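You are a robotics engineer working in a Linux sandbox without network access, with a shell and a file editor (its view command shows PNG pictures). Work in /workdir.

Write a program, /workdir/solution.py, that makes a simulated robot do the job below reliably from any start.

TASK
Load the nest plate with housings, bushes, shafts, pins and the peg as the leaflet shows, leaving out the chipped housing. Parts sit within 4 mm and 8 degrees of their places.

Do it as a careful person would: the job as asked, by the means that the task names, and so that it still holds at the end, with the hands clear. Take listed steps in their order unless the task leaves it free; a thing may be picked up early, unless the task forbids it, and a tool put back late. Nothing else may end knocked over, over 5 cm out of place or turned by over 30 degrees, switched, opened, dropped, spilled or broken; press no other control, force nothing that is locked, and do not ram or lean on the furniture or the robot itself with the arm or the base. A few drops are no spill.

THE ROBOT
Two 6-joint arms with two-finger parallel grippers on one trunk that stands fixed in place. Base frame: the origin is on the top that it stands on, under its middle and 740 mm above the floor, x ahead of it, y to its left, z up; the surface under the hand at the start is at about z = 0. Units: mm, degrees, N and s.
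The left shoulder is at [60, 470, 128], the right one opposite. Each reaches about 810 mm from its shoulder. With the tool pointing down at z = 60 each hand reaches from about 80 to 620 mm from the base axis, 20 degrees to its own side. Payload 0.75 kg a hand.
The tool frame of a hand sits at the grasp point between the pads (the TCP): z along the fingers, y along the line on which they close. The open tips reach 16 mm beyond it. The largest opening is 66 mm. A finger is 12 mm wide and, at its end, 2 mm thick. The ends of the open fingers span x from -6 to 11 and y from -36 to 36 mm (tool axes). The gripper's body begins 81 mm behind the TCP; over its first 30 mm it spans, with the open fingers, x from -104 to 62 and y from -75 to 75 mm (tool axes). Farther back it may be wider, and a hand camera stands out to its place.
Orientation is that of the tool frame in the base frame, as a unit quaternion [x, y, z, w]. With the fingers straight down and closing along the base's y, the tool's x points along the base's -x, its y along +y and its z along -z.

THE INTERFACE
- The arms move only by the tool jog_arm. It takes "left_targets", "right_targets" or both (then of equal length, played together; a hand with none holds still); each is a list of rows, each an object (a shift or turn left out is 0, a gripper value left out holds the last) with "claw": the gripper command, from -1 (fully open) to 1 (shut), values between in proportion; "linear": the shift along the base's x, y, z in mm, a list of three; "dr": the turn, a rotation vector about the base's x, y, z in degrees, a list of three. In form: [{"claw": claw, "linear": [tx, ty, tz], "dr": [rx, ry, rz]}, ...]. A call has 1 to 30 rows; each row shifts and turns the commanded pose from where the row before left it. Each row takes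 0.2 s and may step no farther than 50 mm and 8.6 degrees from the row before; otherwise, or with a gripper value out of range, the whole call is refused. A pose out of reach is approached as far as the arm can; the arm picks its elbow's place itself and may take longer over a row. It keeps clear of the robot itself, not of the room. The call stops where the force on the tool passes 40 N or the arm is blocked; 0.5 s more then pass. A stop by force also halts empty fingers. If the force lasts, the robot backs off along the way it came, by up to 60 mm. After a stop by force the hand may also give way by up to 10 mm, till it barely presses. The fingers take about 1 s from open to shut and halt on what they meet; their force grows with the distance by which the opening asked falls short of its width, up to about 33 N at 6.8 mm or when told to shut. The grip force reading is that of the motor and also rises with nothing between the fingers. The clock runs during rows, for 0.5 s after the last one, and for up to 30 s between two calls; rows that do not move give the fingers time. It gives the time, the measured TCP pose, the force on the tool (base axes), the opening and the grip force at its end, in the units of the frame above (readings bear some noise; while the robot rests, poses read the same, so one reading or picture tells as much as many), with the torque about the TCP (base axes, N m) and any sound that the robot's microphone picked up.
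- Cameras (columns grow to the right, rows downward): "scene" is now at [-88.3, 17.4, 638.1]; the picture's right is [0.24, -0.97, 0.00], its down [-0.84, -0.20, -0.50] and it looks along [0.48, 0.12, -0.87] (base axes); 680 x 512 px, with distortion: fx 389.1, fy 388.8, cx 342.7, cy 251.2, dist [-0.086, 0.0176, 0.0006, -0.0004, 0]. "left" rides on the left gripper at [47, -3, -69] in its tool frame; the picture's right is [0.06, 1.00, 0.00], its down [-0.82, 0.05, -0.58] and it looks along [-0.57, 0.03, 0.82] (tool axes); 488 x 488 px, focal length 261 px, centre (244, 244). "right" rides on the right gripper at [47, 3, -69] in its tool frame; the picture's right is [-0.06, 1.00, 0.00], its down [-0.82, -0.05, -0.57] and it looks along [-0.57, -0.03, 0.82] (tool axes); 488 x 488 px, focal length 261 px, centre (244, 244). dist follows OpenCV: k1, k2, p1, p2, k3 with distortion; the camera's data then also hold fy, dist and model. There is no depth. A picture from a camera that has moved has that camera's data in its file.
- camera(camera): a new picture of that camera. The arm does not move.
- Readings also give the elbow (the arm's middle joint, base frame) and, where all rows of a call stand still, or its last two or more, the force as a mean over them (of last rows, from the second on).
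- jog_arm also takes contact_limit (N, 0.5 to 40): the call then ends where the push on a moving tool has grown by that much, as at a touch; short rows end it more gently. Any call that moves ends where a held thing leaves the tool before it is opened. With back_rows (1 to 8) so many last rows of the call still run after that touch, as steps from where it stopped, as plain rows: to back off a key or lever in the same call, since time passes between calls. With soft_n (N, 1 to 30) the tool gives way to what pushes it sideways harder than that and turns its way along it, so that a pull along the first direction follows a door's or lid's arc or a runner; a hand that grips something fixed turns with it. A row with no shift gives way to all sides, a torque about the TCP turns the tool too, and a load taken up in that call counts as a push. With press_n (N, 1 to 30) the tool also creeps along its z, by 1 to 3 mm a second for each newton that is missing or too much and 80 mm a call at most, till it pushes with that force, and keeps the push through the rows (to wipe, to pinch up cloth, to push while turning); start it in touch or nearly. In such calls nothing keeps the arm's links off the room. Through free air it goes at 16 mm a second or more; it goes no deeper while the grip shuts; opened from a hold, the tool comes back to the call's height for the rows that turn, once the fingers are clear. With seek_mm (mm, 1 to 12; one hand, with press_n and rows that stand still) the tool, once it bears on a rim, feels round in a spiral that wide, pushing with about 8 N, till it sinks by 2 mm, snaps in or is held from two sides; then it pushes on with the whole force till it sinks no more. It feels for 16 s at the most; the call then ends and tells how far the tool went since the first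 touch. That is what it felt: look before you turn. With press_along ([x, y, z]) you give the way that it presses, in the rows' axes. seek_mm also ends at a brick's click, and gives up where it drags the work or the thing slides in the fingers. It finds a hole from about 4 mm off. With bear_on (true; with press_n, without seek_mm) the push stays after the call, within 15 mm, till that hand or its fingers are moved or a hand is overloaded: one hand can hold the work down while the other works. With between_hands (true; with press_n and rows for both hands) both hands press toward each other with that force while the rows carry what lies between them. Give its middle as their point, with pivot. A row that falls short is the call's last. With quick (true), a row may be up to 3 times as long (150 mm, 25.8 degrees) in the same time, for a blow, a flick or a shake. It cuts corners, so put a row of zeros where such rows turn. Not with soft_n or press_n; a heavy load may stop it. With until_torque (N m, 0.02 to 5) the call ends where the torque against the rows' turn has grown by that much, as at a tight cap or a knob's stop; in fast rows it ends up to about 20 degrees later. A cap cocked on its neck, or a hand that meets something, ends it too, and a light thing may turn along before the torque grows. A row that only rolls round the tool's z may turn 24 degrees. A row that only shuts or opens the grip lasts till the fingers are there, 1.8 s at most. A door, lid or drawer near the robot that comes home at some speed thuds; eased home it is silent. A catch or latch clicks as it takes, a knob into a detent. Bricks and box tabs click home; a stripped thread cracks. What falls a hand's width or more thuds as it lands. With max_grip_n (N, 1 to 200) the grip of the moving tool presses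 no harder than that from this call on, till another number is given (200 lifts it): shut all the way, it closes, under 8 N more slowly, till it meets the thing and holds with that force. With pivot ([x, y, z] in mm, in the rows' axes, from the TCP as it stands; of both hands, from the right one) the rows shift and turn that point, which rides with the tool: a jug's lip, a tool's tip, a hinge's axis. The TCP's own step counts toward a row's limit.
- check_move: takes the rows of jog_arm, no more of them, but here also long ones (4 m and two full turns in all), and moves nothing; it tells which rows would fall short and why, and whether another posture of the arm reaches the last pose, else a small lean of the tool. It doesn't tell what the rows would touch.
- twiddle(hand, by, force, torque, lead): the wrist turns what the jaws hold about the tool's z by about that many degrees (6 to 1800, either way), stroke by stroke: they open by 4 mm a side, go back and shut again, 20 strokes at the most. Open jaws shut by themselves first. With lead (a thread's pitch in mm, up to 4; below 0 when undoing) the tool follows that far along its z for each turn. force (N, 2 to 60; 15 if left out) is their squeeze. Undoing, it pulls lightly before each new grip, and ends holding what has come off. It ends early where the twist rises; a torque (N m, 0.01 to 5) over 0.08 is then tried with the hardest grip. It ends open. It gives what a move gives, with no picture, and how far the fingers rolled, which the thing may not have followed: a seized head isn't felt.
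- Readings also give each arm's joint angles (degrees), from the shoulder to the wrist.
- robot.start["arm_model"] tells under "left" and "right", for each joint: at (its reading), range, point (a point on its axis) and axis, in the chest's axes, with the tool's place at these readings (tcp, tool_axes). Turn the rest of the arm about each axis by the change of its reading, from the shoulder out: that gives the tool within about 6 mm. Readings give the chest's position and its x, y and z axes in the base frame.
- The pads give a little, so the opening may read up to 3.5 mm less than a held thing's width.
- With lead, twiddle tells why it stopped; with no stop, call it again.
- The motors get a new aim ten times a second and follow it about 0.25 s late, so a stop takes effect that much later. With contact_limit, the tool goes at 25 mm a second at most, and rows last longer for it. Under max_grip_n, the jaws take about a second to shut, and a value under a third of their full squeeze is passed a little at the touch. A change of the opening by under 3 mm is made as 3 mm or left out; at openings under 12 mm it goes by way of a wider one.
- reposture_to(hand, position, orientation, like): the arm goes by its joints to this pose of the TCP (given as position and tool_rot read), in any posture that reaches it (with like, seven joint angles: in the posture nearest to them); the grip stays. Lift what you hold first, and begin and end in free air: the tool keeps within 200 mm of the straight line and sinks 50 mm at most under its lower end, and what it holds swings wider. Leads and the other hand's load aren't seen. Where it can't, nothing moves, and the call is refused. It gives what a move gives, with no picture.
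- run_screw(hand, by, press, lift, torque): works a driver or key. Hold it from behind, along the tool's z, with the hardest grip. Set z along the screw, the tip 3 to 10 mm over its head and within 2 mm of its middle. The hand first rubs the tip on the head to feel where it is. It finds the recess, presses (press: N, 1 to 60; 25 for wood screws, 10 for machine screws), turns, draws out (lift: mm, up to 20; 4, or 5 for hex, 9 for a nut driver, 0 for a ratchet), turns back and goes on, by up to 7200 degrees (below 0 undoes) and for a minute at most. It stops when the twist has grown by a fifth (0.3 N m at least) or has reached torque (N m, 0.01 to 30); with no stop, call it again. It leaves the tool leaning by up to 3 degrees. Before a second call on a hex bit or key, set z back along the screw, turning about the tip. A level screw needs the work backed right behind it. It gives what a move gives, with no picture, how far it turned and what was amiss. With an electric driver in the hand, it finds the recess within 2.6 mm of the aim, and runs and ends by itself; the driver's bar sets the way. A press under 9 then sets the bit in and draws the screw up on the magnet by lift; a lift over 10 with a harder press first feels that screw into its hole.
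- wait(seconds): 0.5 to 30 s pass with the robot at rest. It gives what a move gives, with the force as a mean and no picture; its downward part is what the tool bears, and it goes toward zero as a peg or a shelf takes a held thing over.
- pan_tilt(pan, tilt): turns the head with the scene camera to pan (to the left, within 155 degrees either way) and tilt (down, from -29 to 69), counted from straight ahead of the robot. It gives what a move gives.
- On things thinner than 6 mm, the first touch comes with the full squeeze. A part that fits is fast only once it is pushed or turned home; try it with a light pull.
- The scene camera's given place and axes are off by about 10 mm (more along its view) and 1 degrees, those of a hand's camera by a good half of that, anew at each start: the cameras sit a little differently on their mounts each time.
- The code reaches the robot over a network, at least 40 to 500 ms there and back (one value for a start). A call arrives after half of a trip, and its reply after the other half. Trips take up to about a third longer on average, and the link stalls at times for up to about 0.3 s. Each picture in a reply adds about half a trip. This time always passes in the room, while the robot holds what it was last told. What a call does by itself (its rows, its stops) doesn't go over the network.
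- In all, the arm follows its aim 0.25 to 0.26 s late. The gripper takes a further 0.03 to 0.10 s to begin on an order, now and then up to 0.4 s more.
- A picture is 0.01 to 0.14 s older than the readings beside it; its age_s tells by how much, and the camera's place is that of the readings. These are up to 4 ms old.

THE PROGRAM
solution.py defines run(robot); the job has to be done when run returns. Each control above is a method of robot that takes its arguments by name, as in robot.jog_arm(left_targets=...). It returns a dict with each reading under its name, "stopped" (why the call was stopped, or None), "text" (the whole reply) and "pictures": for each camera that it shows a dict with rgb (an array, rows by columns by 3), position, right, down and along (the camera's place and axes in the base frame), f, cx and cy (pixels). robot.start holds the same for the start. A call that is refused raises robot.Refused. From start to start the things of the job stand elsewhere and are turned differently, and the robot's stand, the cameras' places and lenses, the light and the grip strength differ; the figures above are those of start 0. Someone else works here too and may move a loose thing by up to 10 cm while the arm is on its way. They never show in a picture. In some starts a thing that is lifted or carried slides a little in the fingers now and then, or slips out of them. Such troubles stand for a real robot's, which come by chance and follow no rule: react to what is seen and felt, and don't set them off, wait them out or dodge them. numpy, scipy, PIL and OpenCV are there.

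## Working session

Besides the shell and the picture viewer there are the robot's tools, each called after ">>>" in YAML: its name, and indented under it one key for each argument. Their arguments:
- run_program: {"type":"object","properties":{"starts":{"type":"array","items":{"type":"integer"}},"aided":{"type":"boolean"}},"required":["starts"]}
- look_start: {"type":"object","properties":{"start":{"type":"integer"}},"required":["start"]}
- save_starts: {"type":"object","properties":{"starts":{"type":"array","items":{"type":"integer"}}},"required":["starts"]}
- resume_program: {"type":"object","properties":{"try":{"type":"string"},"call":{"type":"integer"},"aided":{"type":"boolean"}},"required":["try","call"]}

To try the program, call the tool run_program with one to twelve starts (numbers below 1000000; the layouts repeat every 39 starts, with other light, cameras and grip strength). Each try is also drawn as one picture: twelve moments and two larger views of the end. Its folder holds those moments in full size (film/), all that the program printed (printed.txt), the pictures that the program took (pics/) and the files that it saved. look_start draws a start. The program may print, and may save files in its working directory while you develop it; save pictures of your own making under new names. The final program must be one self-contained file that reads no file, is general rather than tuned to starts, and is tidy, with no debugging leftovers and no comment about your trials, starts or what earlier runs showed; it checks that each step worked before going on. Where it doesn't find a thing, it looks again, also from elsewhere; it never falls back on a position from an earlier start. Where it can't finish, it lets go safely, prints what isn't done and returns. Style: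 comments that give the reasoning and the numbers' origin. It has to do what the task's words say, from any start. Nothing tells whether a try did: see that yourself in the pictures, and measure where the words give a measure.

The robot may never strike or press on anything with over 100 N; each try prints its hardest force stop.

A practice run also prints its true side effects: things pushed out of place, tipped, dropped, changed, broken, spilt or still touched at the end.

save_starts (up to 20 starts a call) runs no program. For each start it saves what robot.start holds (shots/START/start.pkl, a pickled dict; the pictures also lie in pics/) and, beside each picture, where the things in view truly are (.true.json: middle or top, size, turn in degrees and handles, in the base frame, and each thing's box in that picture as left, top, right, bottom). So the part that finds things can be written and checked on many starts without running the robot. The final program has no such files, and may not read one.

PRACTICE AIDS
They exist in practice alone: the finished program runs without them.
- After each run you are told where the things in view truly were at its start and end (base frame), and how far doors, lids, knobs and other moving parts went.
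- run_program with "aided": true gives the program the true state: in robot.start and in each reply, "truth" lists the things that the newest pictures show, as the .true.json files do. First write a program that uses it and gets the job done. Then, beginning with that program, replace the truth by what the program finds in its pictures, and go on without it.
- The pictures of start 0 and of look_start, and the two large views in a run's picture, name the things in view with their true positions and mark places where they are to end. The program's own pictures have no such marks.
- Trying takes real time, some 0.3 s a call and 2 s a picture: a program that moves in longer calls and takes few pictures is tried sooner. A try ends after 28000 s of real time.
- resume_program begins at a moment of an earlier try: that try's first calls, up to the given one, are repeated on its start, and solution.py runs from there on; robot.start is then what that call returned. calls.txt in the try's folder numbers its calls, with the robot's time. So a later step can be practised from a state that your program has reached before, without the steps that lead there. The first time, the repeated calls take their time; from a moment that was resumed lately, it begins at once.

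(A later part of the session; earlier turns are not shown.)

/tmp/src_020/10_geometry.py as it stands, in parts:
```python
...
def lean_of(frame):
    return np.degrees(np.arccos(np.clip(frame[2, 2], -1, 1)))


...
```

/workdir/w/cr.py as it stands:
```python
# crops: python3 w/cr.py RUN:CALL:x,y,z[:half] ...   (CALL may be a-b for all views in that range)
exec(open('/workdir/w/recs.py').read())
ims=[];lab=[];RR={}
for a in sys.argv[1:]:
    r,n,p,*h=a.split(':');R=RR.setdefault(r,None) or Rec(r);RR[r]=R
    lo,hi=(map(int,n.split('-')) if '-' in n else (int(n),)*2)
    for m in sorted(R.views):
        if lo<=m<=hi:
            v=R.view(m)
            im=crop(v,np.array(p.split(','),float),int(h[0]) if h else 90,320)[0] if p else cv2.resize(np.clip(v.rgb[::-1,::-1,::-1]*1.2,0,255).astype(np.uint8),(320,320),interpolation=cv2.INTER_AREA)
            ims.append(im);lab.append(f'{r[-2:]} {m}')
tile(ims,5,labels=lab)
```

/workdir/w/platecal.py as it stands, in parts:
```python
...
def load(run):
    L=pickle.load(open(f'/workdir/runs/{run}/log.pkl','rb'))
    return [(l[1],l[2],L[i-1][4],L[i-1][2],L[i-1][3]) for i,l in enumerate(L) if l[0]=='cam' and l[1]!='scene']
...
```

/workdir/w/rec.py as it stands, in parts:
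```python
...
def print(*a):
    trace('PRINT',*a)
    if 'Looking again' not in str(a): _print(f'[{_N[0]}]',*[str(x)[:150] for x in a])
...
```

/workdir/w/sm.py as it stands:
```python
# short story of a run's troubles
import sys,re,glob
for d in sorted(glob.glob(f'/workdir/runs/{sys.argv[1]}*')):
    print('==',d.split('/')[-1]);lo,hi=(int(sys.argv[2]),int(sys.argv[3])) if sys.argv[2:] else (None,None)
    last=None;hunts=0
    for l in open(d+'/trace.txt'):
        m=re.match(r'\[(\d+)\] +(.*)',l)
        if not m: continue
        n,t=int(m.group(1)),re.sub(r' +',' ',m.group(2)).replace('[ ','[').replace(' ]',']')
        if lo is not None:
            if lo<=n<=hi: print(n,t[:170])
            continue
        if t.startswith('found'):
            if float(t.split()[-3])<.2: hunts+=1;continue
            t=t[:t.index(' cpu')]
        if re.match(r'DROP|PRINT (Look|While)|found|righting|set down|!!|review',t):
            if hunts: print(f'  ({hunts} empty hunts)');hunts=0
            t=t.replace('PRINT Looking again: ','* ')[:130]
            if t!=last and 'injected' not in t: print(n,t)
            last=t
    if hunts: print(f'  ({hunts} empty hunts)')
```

```bash
cd /workdir && python3 w/sm.py 025_start151 30 200 | cut -c1-150 | head -120; python3 w/cr.py 025_start151:185-189:119,168,10:70
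```

```text
== 025_start151
30 leaflet [585.4 -47.4] 0.33 0.79
36 corners [np.True_, None, np.True_, np.True_]
38 corners [None, np.True_, np.True_, np.True_]
38 DROP stage green housing lay [182.3 151.2 10.]
41 close look [-0.5 1.6 -0.] 0.00
41 PRINT Looking again: a green housing has gone from under the hand.
48 hunt green housing [182.3 151.2 0.] 3
48 found [118.6 168.9 10.] lean 0.00 0.93 cpu 2.84
54 hunt green housing [118.6 168.9 0.] 3
54 found [119.1 168.2 10.] lean 0.00 0.90 cpu 3.00
54 review 0
54 green housing left [448.8 199.2] -> A1
56 corners [np.True_, np.True_, np.True_, np.False_]
56 PRINT Looking again: a chipped housing stays where it is.
56 green housing left [324.3 520.3] -> A1
58 corners [np.True_, np.True_, np.True_, np.True_]
58 plan 5.28 [267.6 9.6 24. -23.3 0.] [515.3 -52.2 38.2 22.5 0.]
60 close look [0.7 -0.1 0.1] 0.97
61 descend 1 [-0.2 0.2 -0.4]
62 grasp miss [0.7 0.1 0.1]
63 width 39.70
67 held [-0.3 0.1 0.8 0.2 -0.3 -0.] 0.98 130
67 seat [-0.9 0. 0.2] 1.00 80
69 held [-0. 0.2 0.4 -0.1 -0.5 0.1] 0.96 129
69 seat [-1. 0. 0.3] 1.00 50
71 held [-0.1 0.1 0.3 0.1 -1.9 -0.1] 0.91 130
71 seat [-1.2 -0. 0.5] 1.00 39
75 descend 3 [1.5 -1.5 3.5]
76 plunge [0.1 0.5 0.6]
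80 seat [-1.1 0.2 -0.1] 1.00 74
80 seen green housing A1 [1.1 0.5 -0. -0. 0. 0.2] 0.94 [1.]
80 green housing left [593. 379.7] -> B2
82 corners [np.True_, np.True_, None, np.True_]
84 corners [np.True_, None, np.True_, np.True_]
84 plan 7.12 [538.9 -10. 25.6 -28.8 15.] [542.5 -65.2 39.8 20.5 15.]
87 close look [1.1 0.1 0.1] 0.94
88 descend 1 [0.4 -0.3 0.6]
89 grasp miss [0.3 -0.5 0.5]
90 width 39.60
94 held [-0.1 0. 0.4 -0.2 -0.2 -0.2] 0.90 137
94 seat [0.4 0.7 0.2] 0.99 76
96 held [-0.1 0. 0.4 -0.2 -0.3 -0.3] 0.98 137
96 seat [0.4 0.4 0.4] 0.96 80
98 held [-0.1 -0. 0.3 -0. -0.6 -0.2] 0.96 137
98 seat [0.3 0.2 0.5] 0.96 76
99 descend 1 [-0.2 -0.1 0.6]
100 plunge [1.1 -0.2 -0.2]
104 seat [0.6 0.4 0.2] 0.97 118
104 seen green housing B2 [-0.3 1.3 -0. 0. -0. 0.] 0.91 [1.]
104 green housing right [119.2 168.] -> A3
107 corners [np.True_, None, np.True_, np.True_]
109 corners [np.True_, None, np.True_, np.True_]
111 corners [np.True_, None, None, np.True_]
111 PRINT Looking again: the right hand has no free way.
111 green housing right [122.4 170.7] -> A3
113 corners [np.True_, None, np.True_, np.True_]
115 corners [np.True_, None, np.True_, np.True_]
117 corners [np.True_, None, None, np.True_]
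117 PRINT Looking again: the right hand has no free way.
117 green housing right [122.4 170.7] -> A3
119 corners [np.True_, None, np.True_, np.True_]
121 corners [np.True_, None, np.True_, np.True_]
123 corners [np.True_, None, np.True_, np.True_]
123 PRINT Looking again: the right hand has no free way.
123 green housing right [122.2 170.6] -> A3
125 corners [np.True_, None, np.True_, np.True_]
127 corners [np.True_, None, np.True_, np.True_]
129 corners [np.True_, None, None, np.True_]
129 PRINT Looking again: the right hand has no free way.
129 green housing right [122.4 170.4] -> A3
131 corners [np.True_, None, np.True_, np.True_]
133 corners [np.True_, None, np.True_, np.True_]
135 corners [np.True_, None, None, np.True_]
135 PRINT Looking again: the right hand has no free way.
135 green housing right [122.2 170.5] -> A3
137 corners [np.True_, None, np.True_, np.True_]
139 corners [np.True_, None, np.True_, np.True_]
141 corners [np.True_, None, None, np.True_]
141 PRINT Looking again: the right hand has no free way.
141 green housing right [122.5 170.8] -> A3
143 corners [np.True_, None, np.True_, np.True_]
145 corners [np.True_, None, np.True_, np.True_]
147 corners [np.True_, None, None, np.True_]
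147 PRINT Looking again: the right hand has no free way.
147 green housing right [122.2 170.5] -> A3
149 corners [np.True_, None, np.True_, np.True_]
151 corners [np.True_, None, np.True_, np.True_]
153 corners [np.True_, None, None, np.True_]
153 PRINT Looking again: the right hand has no free way.
153 green housing right [122.5 170.4] -> A3
155 corners [np.True_, None, np.True_, np.True_]
157 corners [np.True_, None, np.True_, np.True_]
159 corners [np.True_, None, None, np.True_]
159 PRINT Looking again: the right hand has no free way.
159 green housing right [122.3 171.] -> A3
161 corners [np.True_, None, np.True_, np.True_]
163 corners [np.True_, None, np.True_, np.True_]
165 corners [np.True_, None, None, np.True_]
165 PRINT Looking again: the right hand has no free way.
165 righting green housing 0.00 left [309.6 -78.2 23.9 5. 0.] [389.5 -74.8 23.8 -0.2 0.]
169 close look [-1.4 -3. 0.2] 0.33
169 PRINT Looking again: a green housing has gone from under the hand.
176 hunt green housing [122.1 171. 0.] 3
176 found [118.7 168.5 10.] lean 0.00 0.92 cpu 2.75
183 review 3
183 seen green housing A1 [0.9 1. 0.4 0.1 0. 0.5] 0.94 [0.3 1. 0.2]
183 seen green housing B2 [-0.3 1. -0.1 0. 0. -0.2] 0.79 [1. 0.9 1.]
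183 green housing right [119.3 168.1] -> A3
185 corners [np.True_, np.True_, np.True_, None]
187 corners [np.True_, np.True_, np.True_, None]
189 corners [np.False_, np.True_, np.True_, None]
189 PRINT Looking again: a chipped housing stays where it is.
192 leaflet [585.4 -47.4] 0.33 0.79
```

View /workdir/w/a.jpg

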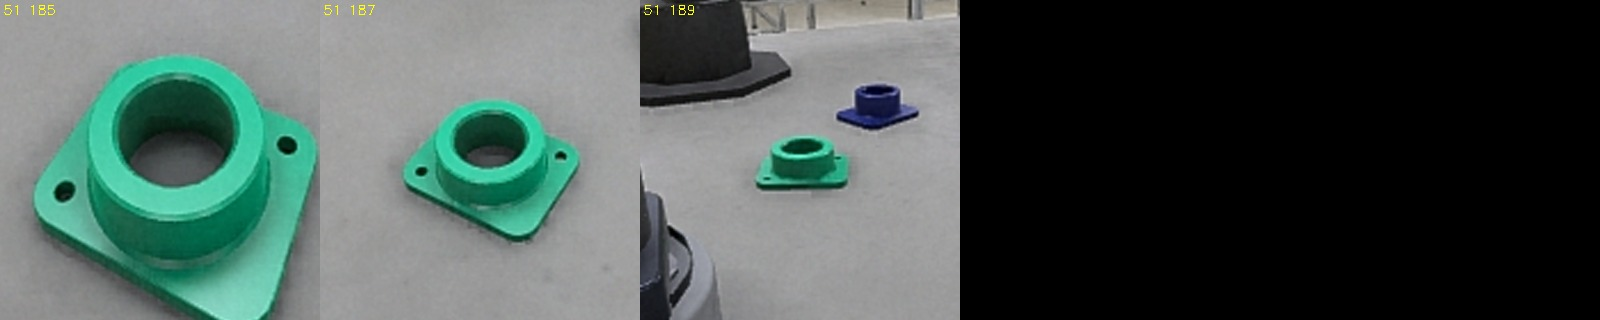

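```bash
cd /workdir && cat src/10_geometry.py src/20_arm.py
```

```text
import collections
import copy
import itertools

import cv2
import numpy as np
from scipy.ndimage import binary_fill_holes, gaussian_filter, gaussian_filter1d, label, map_coordinates, maximum_filter
from scipy.optimize import least_squares, linear_sum_assignment
from scipy.spatial.transform import Rotation

# ---------------------------------------------------------------- poses
# A pose is a 4 x 4 matrix; lengths are in mm and angles in degrees.

UP = np.array([0.0, 0.0, 1.0])


def pose(position=(0, 0, 0), rotation=np.eye(3)):
    matrix = np.eye(4)
    matrix[:3, :3], matrix[:3, 3] = rotation, position
    return matrix


def about_y(angle):
    c, s = np.cos(np.radians(angle)), np.sin(np.radians(angle))
    return np.array([[c, 0, s], [0, 1, 0], [-s, 0, c]])


def about_z(angle):
    c, s = np.cos(np.radians(angle)), np.sin(np.radians(angle))
    return np.array([[c, -s, 0], [s, c, 0], [0, 0, 1]])


def turned(vector):
    return cv2.Rodrigues(np.radians(np.array(vector, float)))[0]


def turn_of(rotation):
    return Rotation.from_matrix(rotation).as_rotvec(degrees=True)


def inverse(frame):
    return pose(-frame[:3, :3].T @ frame[:3, 3], frame[:3, :3].T)


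def placed(frame, points):
    return np.asarray(points, float) @ frame[:3, :3].T + frame[:3, 3]


def nudged(frame, step):
    """The pose shifted by step[:3] and turned by step[3:], both in its own axes."""
    return frame @ pose(step[:3], turned(step[3:]))


def step_between(a, b):
    """The step that nudges pose a into pose b."""
    relative = inverse(a) @ b
    return np.r_[relative[:3, 3], turn_of(relative[:3, :3])]


def shifted(frame, shift):
    return pose(frame[:3, 3] + shift, frame[:3, :3])


def standing(x, y, z=0.0, yaw=0.0):
    return pose((x, y, z), about_z(yaw))


def bearing(vector):
    return np.degrees(np.arctan2(vector[1], vector[0]))


def yaw_of(frame):
    return bearing(frame[:3, 0])


def lean_of(frame):
    return np.degrees(np.arccos(np.clip(frame[2, 2], -1, 1)))


def wrapped(angle, period=360.0):
    return (angle + period / 2) % period - period / 2


def apart(a, b):
    """Distance of two poses as seen from above."""
    return np.linalg.norm(a[:2, 3] - b[:2, 3])


def grid(xs, ys, zs):
    return np.stack(np.meshgrid(xs, ys, zs, indexing="ij"), -1).reshape(-1, 3).astype(float)


def hand_pose(position, heading, tilt=0.0):
    """Fingers down, the camera looking toward heading, the tips swung that way by tilt."""
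    return pose(position, about_z(heading) @ about_y(180 - tilt))


def heading_of(hand):
    return bearing(hand[:3, 1]) - 90


# ---------------------------------------------------------------- arms

# Link lengths and joint ranges, as robot.start["arm_model"] gives them.
SHOULDERS = {"left": np.array([60.0, 470.0, 128.0]), "right": np.array([60.0, -470.0, 128.0])}
UPPER_ARM, FOREARM, HAND = np.array([59.5, 0.0, 300.0]), 300.0, 200.0
JOINT_LOW = np.array([-175, -104, 2, -175, -105, -175.0])
JOINT_HIGH = np.array([175, 70, 178, 175, 126, 175.0])
# The hand cameras' nominal poses in the tool frame.
MOUNTS = {"left": pose([47, -3, -67.85], turned([-28.07, -26.43, 83.65])),
          "right": pose([47, 3, -67.9], turned([-26.86, -28.51, 90.22]))}
OPEN = 66.0
# Measured: each joint rests this far beyond its command (sag), less what friction holds back (play),
# without load and for each 300 mm of the lever on which the hand's weight pulls.
SAG, SAG_BY_LEVER = np.array([0, -0.1, -0.05, 0, 0.0, 0]), np.array([0, 0.8, 0.6, 0.5, 0.5, 0])
PLAY, PLAY_BY_LEVER = np.array([0.33, 0.15, 0.15, 0.18, 0.18, 0.36]), np.array([0, 0.4, 0.35, 0.3, 0.3, 0])


def forward(shoulder, joints):
    """Tool pose for the six joint angles."""
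    frame = about_z(joints[0]) @ about_y(joints[1])
    elbow = shoulder + frame @ UPPER_ARM
    frame = frame @ about_y(joints[2])
    wrist = elbow + FOREARM * frame[:, 2]
    frame = frame @ about_z(joints[3]) @ about_y(joints[4]) @ about_z(joints[5])
    return pose(wrist + HAND * frame[:, 2], frame)


def backward(shoulder, tool):
    """Joint angles (elbow up) for a tool pose; beyond reach, those of the stretched arm."""
    wrist = tool[:3, 3] - HAND * tool[:3, 2] - shoulder
    upper, crank = np.linalg.norm(UPPER_ARM), np.arctan2(UPPER_ARM[0], UPPER_ARM[2])
    bend = np.arccos(np.clip((wrist @ wrist - upper ** 2 - FOREARM ** 2) / (2 * upper * FOREARM), -1, 1))
    lift = (np.arctan2(np.hypot(*wrist[:2]), wrist[2])
            - np.arctan2(FOREARM * np.sin(bend), upper + FOREARM * np.cos(bend)))
    arm = np.r_[bearing(wrist), np.degrees([lift - crank, bend + crank])]
    rest = (about_z(arm[0]) @ about_y(arm[1] + arm[2])).T @ tool[:3, :3]
    return np.r_[arm, bearing(rest[:, 2]), lean_of(rest), bearing([-rest[2, 0], rest[2, 1]])]


def levers(joints):
    """Horizontal lever of the hand's middle about each joint, in units of 300 mm."""
    tool = forward(np.zeros(3), np.r_[0, joints[1:]])
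    hand, elbow = tool[:3, 3] - HAND / 2 * tool[:3, 2], about_y(joints[1]) @ UPPER_ARM
    return np.array([0, hand[0], hand[0] - elbow[0], hand[1], HAND / 2 * tool[0, 2], 0]) / 300


def camera_pose(picture):
    axes = np.array([picture["right"], picture["down"], picture["along"]], float).T
    return pose(picture["position"], Rotation.from_matrix(axes).as_matrix())


def paced(poses, stride):
    """Thin out a dense list of poses to rows of at most stride mm, starting and ending gently."""
    steps = [step_between(a, b) for a, b in zip(poses, poses[1:])]
    # 6.5 degrees a row leave room below the robot's 8.6 for the friction to be made up.
    length = np.cumsum([0] + [max(np.linalg.norm(s[:3]) / stride, np.linalg.norm(s[3:]) / 6.5) for s in steps])
    count = int(length[-1]) + 3
    speed = np.minimum(1, (0.5 + np.minimum(np.arange(count), np.arange(count)[::-1])) / 2)
    marks = np.interp(np.cumsum(speed) / speed.sum() * length[-1], length, np.arange(len(poses)))
    whole = np.minimum(marks.astype(int), len(steps) - 1)
    return [nudged(poses[i], steps[i] * (mark - i)) for i, mark in zip(whole, marks)]


class Setback(Exception):
    """Something went otherwise than planned; the job looks again and plans anew."""


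class Arm:
    """An arm with its calibration, and with moves that make up for its soft, sticky joints.

    Poses are true poses; joint angles are as the motors read them.
    """

    def __init__(self, robot, side):
        self.robot, self.side, self.shoulder = robot, side, SHOULDERS[side]
        self.errors = np.zeros(12)  # of the six joint readings and of the camera's mount
        self.opening = OPEN
        self.note(robot.start)
        self.command, self.command_known = self.joints, False
        self.shunned = []  # the poses in which something went wrong
        self.way = np.ones(6)  # the direction in which each joint moved last
        self.learned = np.zeros((2, 6))  # what the lag has differed from its model, for either direction

    def note(self, reading):
        """Take in a reading. Its joint angles are rounded to 0.1 degrees; its position sharpens them."""
        sign = -1 if self.side == "left" else 1
        joints = np.delete(reading[self.side + "_joint angles"], 2) * [sign, 1, 1, sign, 1, sign]
        here = forward(self.shoulder, joints)[:3, 3]
        slopes = np.array([forward(self.shoulder, joints + step)[:3, 3] - here for step in np.eye(6)])
        miss = reading[self.side + "_position"] - here
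        self.joints = joints + slopes @ np.linalg.solve(slopes.T @ slopes + 10 * np.eye(3), miss)
        self.width, self.stopped = reading[self.side + "_width"], reading.get("stopped")

    @property
    def tool(self):
        return forward(self.shoulder, self.joints + self.errors[:6])

    def joints_for(self, tool):
        return backward(self.shoulder, tool) - self.errors[:6]

    def camera_at(self, joints, errors):
        return nudged(forward(self.shoulder, joints + errors[:6]), errors[6:]) @ MOUNTS[self.side]

    def look(self):
        picture = self.robot.camera(camera=self.side)["pictures"][self.side]
        view = View(picture, self.camera_at(self.joints, self.errors))
        view.hide([placed(self.tool, body) for body in finger_bodies(self.width)])
        return view

    def lag(self, joints):
        lever = levers(joints)
        return (SAG + SAG_BY_LEVER * lever - self.way * (PLAY + PLAY_BY_LEVER * abs(lever))
                + self.learned[(self.way > 0).astype(int), range(6)])

    def reset_to(self, joints):
        """Rows count from the commanded pose, which a stop leaves unknown; this makes it known again."""
        goal = forward(self.shoulder, joints)
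        try:
            self.note(self.robot.reposture_to(hand=self.side, position=goal[:3, 3].tolist(),
                                              orientation=Rotation.from_matrix(goal[:3, :3]).as_quat().tolist()))
        except self.robot.Refused:
            return  # the estimate is good enough to get to a freer place, where this is tried again
        self.command, self.command_known = joints, not self.stopped

    def play(self, rows):
        """Run rows; False if they fell short. A stop, by force or because a part fell, is a setback."""
        for first in range(0, len(rows), 30):
            part = [dict(row, claw=1 - 2 * self.opening / OPEN) for row in rows[first:first + 30]]
            reply = self.robot.jog_arm(**{self.side + "_targets": part})
            self.note(reply)
            if self.stopped or "out of reach" in reply["text"]:
                self.command, self.command_known = self.joints - self.lag(self.joints), False
                if self.stopped:
                    raise Setback(self.stopped.split(";")[0])
                return False
        return True

    def follow(self, poses, free=True):
        """Pass through the poses, one a row. A move that ends in free air teaches the joints' lag."""
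        rows, last, aim = [], self.joints, forward(self.shoulder, self.command)
        for joints in map(self.joints_for, poses):
            moving = abs(joints - last) > 0.05  # less than that is lost in the readings' rounding
            self.way = np.where(moving, np.sign(joints - last), self.way)
            self.command = np.where(moving, joints - self.lag(joints), self.command)
            last, before, aim = np.where(moving, joints, last), aim, forward(self.shoulder, self.command)
            shift, turn = aim[:3, 3] - before[:3, 3], turn_of(aim[:3, :3] @ before[:3, :3].T)
            count = 1 + int(max(np.linalg.norm(shift) / 49, np.linalg.norm(turn) / 8.5))
            rows += [{"linear": (shift / count).tolist(), "dr": (turn / count).tolist()}] * count
        moved = last != self.joints
        if not self.play(rows + [{}]):
            return False
        if free:
            surprise = self.joints - self.command - self.lag(last)
            self.learned[(self.way > 0).astype(int), range(6)] += 0.7 * moved * np.clip(surprise, -1, 1)
        return True

    def move(self, goal, stride=20.0, free=True):
        """A short straight move."""
        start = self.tool
        return self.follow(paced([start, goal], stride), free)

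    def swung(self, point, spot):
        """The present pose with the wrist turned just so far that a point of the tool is over a spot.

        The wrist joints have short levers, so their friction costs tenths of a millimetre,
        where that of the shoulder and elbow costs several.
        """
        wrist = placed(self.tool, [0, 0, -HAND])
        lever = placed(self.tool, point) - wrist
        shift = np.r_[(spot - placed(self.tool, point))[:2], 0]
        rotation = turned(np.degrees(np.cross(UP, shift) / lever[2]))
        return pose(wrist - rotation @ wrist, rotation) @ self.tool

    def set_fingers(self, opening):
        """A row that only moves the fingers lasts till they are there; the second lets the grip build up."""
        self.opening = opening
        self.play([{}, {}])
```

```bash
cd /workdir && cat src/30_view.py src/40_shapes.py
```

```text
# ---------------------------------------------------------------- pictures

# Hue, its tolerance (degrees) and least saturation of the coloured things, after white balance.
TINTS = {"green": (155, 28, 0.30), "blue": (234, 26, 0.28), "brass": (44, 13, 0.42), "orange": (18, 13, 0.48)}
# What changes across an edge, going outward: it gets lighter, the tint ends, or anything at all.
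LIGHTER, TINT_ENDS, ANY = range(3)


def ramp(value, low, high):
    return np.clip((value - low) / (high - low), 0, 1)


def sample(image, pixels):
    """Image values at an array of pixel positions."""
    flat = pixels.reshape(-1, 2).T[::-1]
    planes = [map_coordinates(plane, flat, order=1, mode="nearest") for plane in np.atleast_3d(image).transpose(2, 0, 1)]
    return np.stack(planes, -1).reshape(pixels.shape[:-1] + image.shape[2:])


class View:
    """A picture with the true pose of its camera and a mask of what is hidden in it."""

    def __init__(self, picture, frame):
        self.frame = frame
        self.focal = np.array([picture["f"], picture.get("fy", picture["f"])])
        self.centre = np.array([picture["cx"], picture["cy"]])
        self.distortion = np.array(picture.get("dist", np.zeros(5)), float)
        rgb = picture["rgb"].astype(np.float32)
        # The bench is grey, and lighter than plate and fingers: it sets colour and brightness.
        pixels = grid(np.arange(0, rgb.shape[1], 6), np.arange(0, rgb.shape[0], 6), [0])[:, :2].astype(int)
        near = (abs(self.on_level(pixels, 0)[:, :2] - [280, 0]) < [300, 560]).all(1)
        coarse = rgb[pixels[:, 1], pixels[:, 0]][near if near.mean() > 0.2 else slice(None)]
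        level = coarse.mean(1)
        grey = (level > np.percentile(level, 45)) & (np.ptp(coarse, axis=1) < 0.3 * level)
        gain = np.float32(128 / np.median(coarse[grey] if grey.any() else coarse + 1, axis=0))
        self.rgb, self.glare = rgb * gain, min(0.72, 0.95 * gain.min())
        self.hsv = cv2.cvtColor(cv2.GaussianBlur(self.rgb, (0, 0), 0.7) / 255, cv2.COLOR_RGB2HSV)
        self.hidden, self.tints = np.zeros(rgb.shape[:2], np.uint8), {}

    @property
    def eye(self):
        return self.frame[:3, 3]

    def project(self, points):
        local = (np.asarray(points, float) - self.eye) @ self.frame[:3, :3]
        flat = local[..., :2] / np.maximum(local[..., 2:], 1.0)
        if self.distortion.any():
            k1, k2, p1, p2, k3 = self.distortion
            x, y = flat[..., 0], flat[..., 1]
            r = np.minimum(x * x + y * y, 4.0)
            gain = 1 + r * (k1 + r * (k2 + r * k3))
            flat = np.stack([x * gain + 2 * p1 * x * y + p2 * (r + 2 * x * x),
                             y * gain + p1 * (r + 2 * y * y) + 2 * p2 * x * y], -1)
        return flat * self.focal + self.centre

    def on_level(self, pixels, height):
        """Where the pixels' rays meet a level plane; far off for rays that don't."""
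        flat = cv2.undistortPoints(((np.reshape(pixels, (-1, 1, 2)) - self.centre) / self.focal),
                                   np.eye(3), self.distortion)[:, 0]
        rays = np.c_[flat, np.ones(len(flat))] @ self.frame[:3, :3].T
        return self.eye + rays * ((height - self.eye[2]) / np.minimum(rays[:, 2:], -1e-3))

    def shows(self, pixels):
        size = np.array(self.hidden.shape[::-1])
        index = np.clip(pixels, 0, size - 1).round().astype(int)
        inside = ((pixels > 3) & (pixels < size - 4)).all(-1)
        return inside & (self.hidden[index[..., 1], index[..., 0]] == 0)

    def hide(self, bodies, margin=2):
        """Mask convex bodies, each given by points in the base frame."""
        for points in bodies:
            points = points[(points - self.eye) @ self.frame[:3, 2] > 4]
            if len(points) > 2:
                hull = cv2.convexHull(self.project(points).round().astype(np.int32))
                cv2.fillConvexPoly(self.hidden, hull, 1)
                cv2.polylines(self.hidden, [hull], True, 1, 2 * margin + 1)

    def without(self, bodies, margin=2):
        """A copy of this view in which those bodies are masked as well."""
        view = copy.copy(self)
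        view.hidden = self.hidden.copy()
        view.hide(bodies, margin)
        return view

    def tint(self, name):
        """How surely each pixel has that colour, from 0 to 1."""
        if name not in self.tints:
            hue, saturation, value = self.hsv.transpose(2, 0, 1)
            if name == "dark":
                share = ramp(value, 0.27, 0.21) * (1 - self.tint("blue")) * (1 - self.tint("green"))
            elif name == "steel":
                share = ramp(value, 0.29, 0.37) * ramp(saturation, 0.45, 0.3)
            else:
                middle, tolerance, least = TINTS[name]
                share = (ramp(abs(wrapped(hue - middle)), tolerance + 3, tolerance - 3)
                         * ramp(saturation, least - 0.08, least + 0.08) * ramp(value, 0.05, 0.09))
            if name == "brass":
                # Polished brass may glare white. Unlike paper and floor, such a patch has brass along its border.
                patches, count = label(value > self.glare)
                borders = (maximum_filter(patches, 7) * (patches == 0)).ravel()
                brassy = np.bincount(borders, share.ravel(), count + 1) > 0.15 * np.bincount(borders, None, count + 1)
                share = np.maximum(share, brassy[patches] & (patches > 0))
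            self.tints[name] = share.astype(np.float32)
        return self.tints[name]

    def edges_near(self, pixels, normals, kinds, reach, tint):
        """Offset along its normal and strength of the best edge within reach of each pixel."""
        steps = np.arange(-reach - 2.5, reach + 2.6, 0.5)
        line = pixels[:, None] + normals[:, None] * steps[:, None]
        slope = 2 * gaussian_filter1d(sample(self.rgb, line), 1.3, axis=1, order=1, mode="nearest")
        response = np.sqrt((slope ** 2).mean(2))
        response[kinds == LIGHTER] = slope[kinds == LIGHTER].mean(2)
        peak = (response >= np.roll(response, 1, 1)) & (response > np.roll(response, -1, 1))
        worth = response * peak * (abs(steps) <= reach)
        if tint:
            share = sample(self.tint(tint), line)
            ends = np.clip(np.roll(share, 4, 1) - np.roll(share, -5, 1), 0, 1)
            worth = np.where((kinds == TINT_ENDS)[:, None], worth * ends, worth)
        # The root keeps a strong edge at the end of the reach from outbidding a fair one close by.
        best = (np.sqrt(np.maximum(worth, 0)) * np.exp(-0.5 * (steps / reach) ** 2)).argmax(1).clip(1, len(steps) - 2)
        rows = np.arange(len(best))
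        a, b, c = (response[rows, best + k] for k in (-1, 0, 1))
        return steps[best] + 0.25 * np.clip((a - c) / np.minimum(a - 2 * b + c, -1e-6), -2, 2), worth[rows, best]


def best_match(view, pattern, guess, ranges):
    """The pose on the bench, within ranges (x, y, yaw) of a guess, where a light and dark pattern fits best.

    Returns it with its correlation. A coarse search is followed by one four times as fine.
    """
    points, light = pattern
    brightness, best = cv2.GaussianBlur(np.minimum(view.rgb.mean(2), 220), (0, 0), 1.5), (guess, -1.0)
    for ranges, steps in ((ranges, (16, 16, 8)), ((16, 16, 8), (4, 4, 2))):
        xs, ys, yaws = (np.arange(-reach, reach + 1, step) for reach, step in zip(ranges, steps))
        middles = grid(xs, ys, [0]) + best[0][:3, 3] * [1, 1, 0]
        for yaw in yaws + yaw_of(best[0]):
            pixels = view.project(middles[:, None] + points @ about_z(yaw).T)
            seen = view.shows(pixels)
            columns, rows = (pixels * seen[..., None]).round().astype(int).transpose(2, 0, 1)
            count = seen.sum(1, keepdims=True) + 1e-9
            a, b = ((value - (value * seen).sum(1, keepdims=True) / count) * seen
                    for value in (brightness[rows, columns], light))
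            scores = (a * b).sum(1) / np.sqrt((a * a).sum(1) * (b * b).sum(1) + 1e-9) * ramp(seen.mean(1), 0.2, 0.6)
            if scores.max() > best[1]:
                best = standing(*middles[scores.argmax()], yaw), scores.max()
    return best


def normals_of(view, frame, points, tangents):
    """Picture normals of a contour; they point outward if it runs anticlockwise seen from above."""
    along = view.project(placed(frame, points + 0.3 * tangents)) - view.project(placed(frame, points))
    return along[:, ::-1] * [-1, 1] / (np.linalg.norm(along, axis=1, keepdims=True) + 1e-9)


Fit = collections.namedtuple("Fit", "frame support count")


def fit(views, shape, guess, spread, reaches=(7, 4, 2.5, 2), pivot=pose()):
    """Pull a shape's edges onto those of one or more pictures.

    spread tells how far the guess may be off along and about the axes of pivot, a pose in the
    shape's frame. support is the share of the count visible edge points that found an edge.
    """
    # Blur and glare make a part look a little stouter or slimmer. That is fitted too, lest it be taken for depth.
    prior, step = np.diag(1 / np.square(np.r_[spread, shape.swell])), np.zeros(7)

    def frame_at(change):
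        return nudged(guess @ pivot, change[:6]) @ inverse(pivot)

    def matched(view, reach):
        """For each edge point: its distance from the picture's edge, that edge's strength, and seven slopes."""
        def pixels_at(change):
            return view.project(placed(frame_at(change), points * (1 + change[6] / 100 * (1 - UP))))

        points, normals, kinds = shape.edges(view, frame_at(step))
        pixels = pixels_at(step)
        offsets, strength = view.edges_near(pixels, normals, kinds, reach, shape.tint)
        slopes = [((pixels_at(step + 0.01 * axis) - pixels) * normals).sum(1) / 0.01 for axis in np.eye(7)]
        seen = view.shows(pixels) & view.shows(pixels + 2 * normals) & view.shows(pixels - 2 * normals)
        return np.stack([-offsets, strength, *slopes], 1)[seen]

    for reach in reaches:
        table = np.vstack([matched(view, reach) for view in views])
        if len(table) < 8:
            return Fit(guess, 0.0, 0)
        miss, strength, slopes = table[:, 0], table[:, 1], table[:, 2:]
        # Neighbouring points err alike, so a long outline counts as 60 points of 0.5 pixels' scatter.
        trust = ramp(strength, 1.0, 5.0) * 4 * min(1.0, 60 * len(views) / len(table))
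        for scale in np.array([0.7, 0.5, 0.35, 0.25, 0.25]) * reach:
            weighted = slopes.T * trust / (1 + (miss / scale) ** 2) ** 2
            change = -np.linalg.solve(weighted @ slopes + prior, weighted @ miss + prior @ step)
            step, miss = step + change, miss + slopes @ change
    return Fit(frame_at(step), float(np.mean((abs(miss) < 1.1) & (strength > 2))), len(table))


def best_fit(views, shape, guesses, *settings):
    return max((fit(views, shape, guess, *settings) for guess in guesses), key=lambda found: found.support)


# ---------------------------------------------------------------- shapes
# All sizes were measured in calibrated close-ups. A part's origin is the middle of its foot.


def circle(radius, height, count=40):
    angles = np.linspace(0, 2 * np.pi, count, endpoint=False)
    return np.c_[radius * np.cos(angles), radius * np.sin(angles), np.full(count, height)]


def barrel(radius, low, high, bevel_low=0.0, bevel_high=0.0):
    return np.vstack([circle(radius - bevel_low, low), circle(radius, low + bevel_low),
                      circle(radius, high - bevel_high), circle(radius - bevel_high, high)])


def slab(length, width, high, corner):
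    ring = circle(corner, 0.0, 24) @ about_z(7.5).T
    ring[:, :2] += np.sign(ring[:, :2]) * [length / 2 - corner, width / 2 - corner]
    return np.vstack([ring, ring + high * UP])


def finger_bodies(opening):
    """The two fingers as convex bodies in the tool frame: wedges from the tips back to their rail."""
    wedge = np.array([[-1, 0, 15.5], [9.6, 0, 15.5], [-1, 2, 15.5], [9.6, 2, 15.5], [25, 0, -25], [19, 22, -30],
                      [-14, 0, -40], [-14, 22, -40], [25, 0, -45], [25, 40, -45],
                      [-20, 0, -75], [-20, 45, -75], [25, 0, -75], [25, 45, -75]])
    return [(wedge + [0, opening / 2, 0]) * [1, sign, 1] for sign in (1, -1)]


def within_hull(hull, pixels, margin):
    sides = np.roll(hull, -1, 0) - hull
    outward = sides[:, ::-1] * [1, -1] / (np.linalg.norm(sides, axis=1, keepdims=True) + 1e-9)
    return (((pixels[:, None] - hull) * outward).sum(2) < margin).all(1)


class Shape:
    """A part as convex bodies, whose joint outline is its silhouette, and rims seen on its ends."""

    swell = 2.5  # per cent

    def __init__(self, tint, bodies, rims):
        self.tint, self.bodies, self.rims = tint, bodies, rims

    def bodies_at(self, frame):
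        return [placed(frame, body) for body in self.bodies]

    def above(self, height):
        """What shows of the part when it stands in a hole up to that height."""
        return Shape(self.tint, [np.maximum(body, [-np.inf, -np.inf, height]) for body in self.bodies], self.rims)

    def edges(self, view, frame):
        outlines = []
        for body in self.bodies:
            pixels = view.project(placed(frame, body))
            order = cv2.convexHull(pixels.astype(np.float32), returnPoints=False)[:, 0]
            outlines.append((body[order], pixels[order]))
        pieces = []
        for corners, hull in outlines:
            sides = np.roll(hull, -1, 0) - hull
            lengths = np.linalg.norm(sides, axis=1) + 1e-9
            ends = np.cumsum(lengths)
            marks = np.linspace(0, ends[-1], int(np.clip(ends[-1] / 3, 16, 110)), endpoint=False)
            side = np.searchsorted(ends, marks, "right")
            share = 1 - (ends[side] - marks) / lengths[side]
            points = corners[side] + (np.roll(corners, -1, 0) - corners)[side] * share[:, None]
            pixels = view.project(placed(frame, points))
            free = np.ones(len(points), bool)
            for _, other in outlines:
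                if other is not hull:
                    free &= ~within_hull(other, pixels, 0.3)
            normals = sides[side, ::-1] * [1, -1] / lengths[side, None]
            pieces.append((points[free], normals[free], np.full(free.sum(), TINT_ENDS if self.tint else ANY)))
        eye = placed(inverse(frame), view.eye)
        low, high = self.bodies[0][:, 2].min(), self.bodies[-1][:, 2].max()
        for radius, height in self.rims:
            if eye[2] > high + 8 if height > (low + high) / 2 else eye[2] < low - 8:
                points = circle(radius, height, int(np.clip(2 * radius * view.focal[0] / np.linalg.norm(eye), 10, 40)))
                pieces.append((points, normals_of(view, frame, points, np.cross(UP, points) / radius),
                               np.full(len(points), ANY)))
        return [np.concatenate(column) for column in zip(*pieces)]


class Fingertips:
    """The outline of the two open fingers' ends, in the tool frame."""

    tint, swell = None, 0.01

    def edges(self, view, frame):
        line = np.array([[-2.7, 0, 5], [-0.9, 0, 15.4], [9.6, 0, 15.4], [12.6, 8, 0]]) + [0, OPEN / 2, 0]
        sides = [(a, b) for path in (line[::-1], line * [1, -1, 1]) for a, b in zip(path, path[1:])]
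        points = np.vstack([np.linspace(a, b, 12)[1:-1] for a, b in sides])
        tangents = np.repeat([(b - a) / np.linalg.norm(b - a) for a, b in sides], 10, axis=0)
        return points, normals_of(view, frame, points, tangents), np.full(len(points), LIGHTER)


class Socket:
    """The light rim of the READY socket; its origin is in the middle of the mouth."""

    tint, swell = None, 2.5

    def edges(self, view, frame):
        points = np.vstack([circle(12.45, 0.0), circle(7.4, -0.4)])
        tangents = np.cross(UP, points) / np.repeat([-12.45, 7.4], 40)[:, None]
        return points, normals_of(view, frame, points, tangents), np.full(len(points), LIGHTER)


class Plate:
    """The nest plate. Its origin is on its top, amid the pockets; x points to row A, y to column 1."""

    tint, swell = None, 0.01
    TOP, DEPTH = 16.0, 1.8
    POCKET = np.array([50.9, 60.9])
    NESTS = {row + column: np.array([x, y, 0.0]) for row, x in (("A", 43.15), ("B", -43.15))
             for column, y in (("1", 85.4), ("2", 0.0), ("3", -85.4))}
    SOCKET = np.array([42.8, -159.2, 16.0])
    CORNERS = np.array([[89.7, 138.0, 0], [-89.7, 138.0, 0], [-89.7, -191.5, 0], [89.7, -191.5, 0]])

    def __init__(self, empty=tuple(NESTS)):
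        self.empty = empty

    def edges(self, view, frame):
        eye = placed(inverse(frame), view.eye)
        points, tangents = [], []
        for name in self.empty:
            corners = self.NESTS[name] + np.c_[self.POCKET / 2 * [[1, 1], [1, -1], [-1, -1], [-1, 1]], np.zeros(4)]
            for a, b in zip(corners, np.roll(corners, -1, 0)):
                # Where the eye sees a pocket's wall, the light floor begins at the wall's foot.
                sunk = self.DEPTH * (np.cross(b - a, UP) @ (eye - a) > 0)
                points += list(np.linspace(a, b, 10)[1:-1] - sunk * UP)
                tangents += [b - a] * 8
        for a, b in zip(self.CORNERS, np.roll(self.CORNERS, -1, 0)):
            # The near sides show a striped flank; only the far ones stand clean against the bench.
            if np.cross(b - a, UP) @ (eye - a) < 0:
                points += list(np.linspace(a, b, 24)[2:-2])
                tangents += [b - a] * 20
        points, tangents = np.reshape(points, (-1, 3)), np.reshape(tangents, (-1, 3))
        tangents = tangents / np.linalg.norm(tangents, axis=1, keepdims=True)
        return points, normals_of(view, frame, points, tangents), np.full(len(points), LIGHTER)

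    @classmethod
    def pattern(cls):
        """Points of the top and whether they are light: the pockets' floors are, the rest is dark."""
        points = grid(np.arange(-84, 85, 12), np.arange(-182, 134, 13), [0])
        light = [(abs(points - middle)[:, :2] < cls.POCKET / 2).all(1) for middle in cls.NESTS.values()]
        return points + cls.TOP * UP, np.any(light, axis=0)


# The leaflet is an A3 sheet that leans back until its top is 265 mm high; x runs up the sheet.
LEAFLET, LEAFLET_LEAN = np.array([297.0, 420.0]), pose(rotation=about_y(-63.2))


def leaflet_pattern():
    """Points and whether they are light: the gutters between the 3 x 3 figures are, these and the surround not."""
    points = grid(np.arange(-21, 320, 11), np.arange(-231, 232, 11), [0])
    up, across = points[:, 0], points[:, 1]
    beyond = np.maximum(abs(up - LEAFLET[0] / 2) - LEAFLET[0] / 2, abs(across) - LEAFLET[1] / 2)
    from_figure = np.maximum(abs(wrapped(across, 135)) / 55, abs(wrapped(up - 46, 87)) / 34)
    light = (beyond < -3) & (up < 270) & (from_figure > 1)
    sure = light | (beyond > 5) | ((up < 270) & (from_figure < 0.5))
    return placed(LEAFLET_LEAN, points[sure]), light[sure]


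# grip: the height on the part where the pads take it. width: what lies between them there.
# period: the turn after which the part looks the same, or 0 if it is round. count: how many there are.
Kind = collections.namedtuple("Kind", "name tint shape height grip width period count")
FLANGE = slab(57.8, 47.8, 4.7, 8)
GREEN = Kind("green housing", "green", Shape("green", [FLANGE, barrel(20.3, 4.7, 20, 0, 1)], [(13.2, 18.6), (12.9, 0)]),
             20, 16, 40.6, 180, 4)
BLUE = Kind("blue housing", "blue", Shape("blue", [FLANGE, barrel(18.3, 4.7, 23, 0, 1.3)], [(13.5, 21), (13.5, 0)]),
            23, 17, 36.6, 180, 3)
BUSH = Kind("bush", "brass", Shape("brass", [barrel(12.4, 0, 14.4, 0.7), barrel(17, 14.4, 22, 0, 0.55)], [(9, 21.3), (8.6, 0)]),
            22, 19, 34, 0, 3)
# Near the plate a bush's flank mirrors other colours; only its top still looks like itself.
BUSH_TOP = Shape(None, [barrel(17, 21.4, 22, 0, 0.55)], [])
SHAFT = Kind("shaft", "dark", Shape(None, [barrel(8, 0, 66, 1.2, 1.2)], []), 66, 39, 16, 0, 3)
PIN = Kind("pin", None, Shape(None, [barrel(12.5, 0, 57, 0.8, 1.5)], [(11.3, 56.8), (11.3, 0.2)]), 57, 34, 25, 0, 3)
PEG = Kind("peg", "orange", Shape("orange", [barrel(6.7, 0, 14.7, 0.9), barrel(10.9, 14.7, 34, 1.5, 1.5)], []),
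           34, 25, 21.8, 0, 1)
REVERSIBLE = (SHAFT, PIN)  # both ends are alike
# The shafts' rack and the peg's stand only have to be kept clear of. The rack is as yellow as brass.
RACK = Kind("rack", "brass", Shape("brass", [slab(170, 100, 20, 1)], []), 20, 0, 100, 180, 1)
RACK_HOLES = grid([-56, 0, 56], [-25, 25], [0])
STAND = Kind("stand", "dark", Shape(None, [slab(50, 40, 14, 1)], []), 14, 0, 40, 180, 1)
```

```bash
cd /workdir && cat w/rec.py w/ed.py w/t23.py w/drop.py; cat > /tmp/l.py <<'E'
exec(open('/workdir/w/recs.py').read())
S=pickle.load(open(glob.glob('/workdir/runs/025_start151')[0]+'/states.pkl','rb'))
for n in sorted(S):
    if 100<n<170: print(n,[round(float(lean_of(d['frame'])),1) for d in S[n]['things'] if d['kind']=='green housing'])
E
python3 /tmp/l.py
```

```text
import pickle, time, traceback
_N=[0];_LOG=[];_OUT=[]
_print=print
def trace(*a):
    _OUT.append(' '.join([f'[{_N[0]}]']+[np.array2string(np.asarray(x),precision=1,suppress_small=True) if isinstance(x,np.ndarray) else (f'{x:.2f}' if isinstance(x,float) else str(x)) for x in a]))
def print(*a):
    trace('PRINT',*a)
    if 'Looking again' not in str(a): _print(f'[{_N[0]}]',*[str(x)[:150] for x in a])
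class _Rec:
    def __init__(s,r): s.r=r;s.start=r.start;s.Refused=r.Refused
    def __getattr__(s,n):
        def call(**k):
            _N[0]+=1;r=getattr(s.r,n)(**k);d=dict(r)
            if d.get('pictures'): d['pictures']={c:dict(p,rgb=cv2.imencode('.png',p['rgb'])[1]) for c,p in d['pictures'].items()}
            _LOG.append((n,k,d))
            if r.get('stopped') or 'out of reach' in r['text'] or 'sound' in r['text']: trace('!!',n,r.get('stopped'),[l[:150] for l in r['text'].split('\n') if 'reach' in l or 'sound' in l])
            return r
        return call
_run=run
_look=Arm.look;_VIEWS=[]
def _l(self):
    v=_look(self);_VIEWS.append((_N[0],self.side,v.frame,self.tool,self.width,self.errors));v.n=_N[0];return v
Arm.look=_l
_STATES={};_JOB=[]
_KINDS={k.name:k for k in (GREEN,BLUE,BUSH,SHAFT,PIN,PEG,RACK,STAND)}
def _snap(job):
    b=job.bench
    return copy.deepcopy(dict(arms=[{k:v for k,v in vars(a).items() if k!='robot'} for a in job.arms],working=job.working and job.working.side,head_error=job.head_error,
        plate=b.plate,leaflet=b.leaflet,wall=tuple(b.wall),things=[dict(vars(t),kind=t.kind.name) for t in b.things],
        load=job.load and dict(vars(job.load),kind=job.load.kind.name),hold=(job.taken,job.held,job.mishap),
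        mirages=[(t.kind.name,t.frame) for t in b.mirages],flags=([(k.name,s) for k,s in job.missing],[k.name for k in job.searched],job.troubled,job.reviewed)))
def _restore(job,s):
    for a,d in zip(job.arms,s['arms']): vars(a).update(d)
    job.working={a.side:a for a in job.arms}.get(s['working']);job.head_error=s['head_error']
    job.bench=Bench(s['plate'],s['leaflet'],Obstacle(*s['wall']))
    def mk(d):
        t=Thing(_KINDS[d['kind']],d['frame'],1,1);vars(t).update(d,kind=t.kind);return t
    job.bench.things=[mk(d) for d in s['things']]
    if 'hold' in s: job.load=s['load'] and mk(s['load']);job.taken,job.held,job.mishap=s['hold']
    job.bench.mirages=[Thing(_KINDS[k],f,0,0) for k,f in s.get('mirages',[])]
    if 'flags' in s: m,k,job.troubled,job.reviewed=s['flags'];job.missing=[(_KINDS[a],b) for a,b in m];job.searched={_KINDS[a] for a in k}
_init=Job.__init__
def _i(self,robot): _init(self,robot);_JOB[:]=[self]
Job.__init__=_i
def _wrap(name):
    f=getattr(Job,name)
    def g(self,*a):
        _STATES.setdefault(_N[0],_snap(self));return f(self,*a)
    setattr(Job,name,g)
_wrap('advance');_wrap('recover');_wrap('review')
_HUNTS=[]
_fa=getattr(Bench,'find_astray',None)
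def _f(self,views,kind,spot):
    _HUNTS.append(dict(n=_N[0],views=[v.n for v in views],kind=kind.name,spot=spot,state=_snap(_JOB[0])))
    t=time.process_time();r=_fa(self,views,kind,spot)
    if r: trace('  found',r.middle,'lean',lean_of(r.frame),r.rating,'cpu',time.process_time()-t)
    return r
Bench.find_astray=_f
def run(robot):
    t0=time.time()
    try: _run(_Rec(robot))
    except Exception: _print(traceback.format_exc()[-700:]);trace(traceback.format_exc())
    trace('real',time.time()-t0,'cpu',time.process_time())
    open('trace.txt','w').write('\n'.join(_OUT)+'\n')
    pickle.dump(_HUNTS,open('hunts.pkl','wb'))
    pickle.dump(_STATES,open('states.pkl','wb'))
    pickle.dump((dict(robot.start),_LOG,_VIEWS),open('rec.pkl','wb'))
def sub(path, old, new):
    s=open(path).read(); assert s.count(old)==1,(path,old[:60],s.count(old)); open(path,'w').write(s.replace(old,new))
def between(path, a, b, new):
    s=open(path).read(); i=s.index(a); j=s.index(b,i) if b else len(s); open(path,'w').write(s[:i]+new+s[j:])
G,A,V,S,R,C,F,P,J=['/workdir/src/'+n+'.py' for n in '10_geometry 20_arm 30_view 40_shapes 50_room 60_calibration 65_finding 70_planning 80_job'.split()]
# offline: plan every step and every route from the first state of each run
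exec(open('/workdir/w/recs.py').read())
import time
TK={'flanged bush':BUSH,'steel shaft':SHAFT,'thick pin':PIN,'ready peg':PEG}
def check(d):
    S=pickle.load(open(d+'/states.pkl','rb'));s=S[min(S)];arms,B=restore(s)
    for a in arms: a.shunned=[]
    start=pickle.load(open(d+'/rec.pkl','rb'))[0]
    for t in start.get('truth',[]):
        k=TK.get(t['name'])
        if k and 'centre' in t and not any(np.linalg.norm(o.frame[:2,3]-t['centre'][:2])<30 for o in B.loose(k)):
            B.things.append(Thing(k,standing(*t['centre'][:2],t['foot_top_z'][0]),1,0))
    notes=[];low=99
    def go(arm,goal,op,load=[]):
        nonlocal low
        pts=np.vstack([gripper_points(op),*load])
        try:
            P=route(arm,goal,pts,B.obstacles());r=min(clearance(placed(p,pts),B.fixtures) for p in P);low=min(low,r)
            if not all(passable(arm,p) for p in P): notes.append('unsmooth')
        except Setback as e: notes.append('NO WAY')
        arm.joints=arm.joints_for(goal)
    for a in arms: a.joints=a.joints_for(Job.parking(a))
    for kind in STEPS:
        for _ in range(8):
            seats=open_seats(B,kind);things=B.loose(kind)
            if not seats or not things: break
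            m=next_move(B,arms,things,seats)
            if not m: notes.append(f'NO MOVE {kind.name} {[t.frame[:2,3].round().tolist() for t in things]}');break
            arm,t,seat=m;p=plan_move(B,arm,t,seat)
            if p.cost>12: notes.append(f'{kind.name} {p.cost:.0f} {t.frame[:2,3].round().tolist()}')
            h=hovering(p.pick);go(arm,h,OPEN if clearance(placed(h,gripper_points(OPEN)),B.fixtures)>15 else opening_for(p.width))
            B.things.remove(t);held=inverse(p.pick)@t.frame;arm.joints=arm.joints_for(above(p.pick,t.frame[2,3]))
            go(arm,above(p.place,seat.frame[2,3]),kind.width,kind.shape.bodies_at(held))
            t.frame,t.seat=seat.frame,seat.nest;B.things.append(t)
    print(d.split('/')[-1],int(d.split('start')[-1])%39,'least room',round(low,1),notes,flush=True)
for a in sys.argv[1:]:
    for d in sorted(glob.glob(f'/workdir/runs/{a}*')): check(d)
# dev only: let parts go on purpose, to practise the recovery
_HAZ={'green housing':.002,'blue housing':.002,'bush':.008,'shaft':.012,'pin':.010,'peg':.025};_DROPS=[]
_rng=np.random.default_rng(int(time.time()*1e6)%2**31)
_play=Arm.play;_ARMED=[False]
def _p(self,rows):
    job=_JOB[0]
    if job.holds(self) and _ARMED[0] and any(rows):
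        hits=[i for i in range(min(len(rows),26)) if _rng.random()<_HAZ[job.load.kind.name]*(job.load.kind.name not in _DROPS)]
        if hits:
            i=hits[0];c=1-2*min(self.width+9,66)/OPEN
            part=[dict(r,claw=1) for r in rows[:i]]+[dict(r,claw=c) for r in rows[i:i+3]]
            self.note(self.robot.jog_arm(**{self.side+'_targets':part}))
            self.note(self.robot.jog_arm(**{self.side+'_targets':[{'claw':1},{'claw':1}]}))
            self.command,self.command_known=self.joints-self.lag(self.joints),False
            _DROPS.append(job.load.kind.name);trace('DROP',job.load.kind.name,(self.tool@job.held)[:3,3],self.width)
            raise Setback('injected drop')
    return _play(self,rows)
Arm.play=_p
def _arm(name,before,after):
    f=getattr(Job,name)
    def g(self,*a):
        if before is not None: _ARMED[0]=before
        r=f(self,*a)
        if after is not None: _ARMED[0]=after
        return r
    setattr(Job,name,g)
_arm('pick',False,True);_arm('descend',False,None)
104 [0.0, 0.0, 0.0, 0.0]
111 [0.0, 0.0, 0.0, 0.0]
117 [0.0, 0.0, 0.0, 0.0]
123 [0.0, 0.0, 0.0, 0.0]
129 [0.0, 0.0, 0.0, 0.0]
135 [0.0, 0.0, 0.0, 0.0]
141 [0.0, 0.0, 0.0, 0.1]
147 [0.0, 0.0, 0.0, 0.1]
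153 [0.0, 0.0, 0.0, 0.3]
159 [0.0, 0.0, 0.0, 1.7]
165 [0.0, 0.0, 0.0, 9.1]
169 [0.0, 0.0, 0.0]
```

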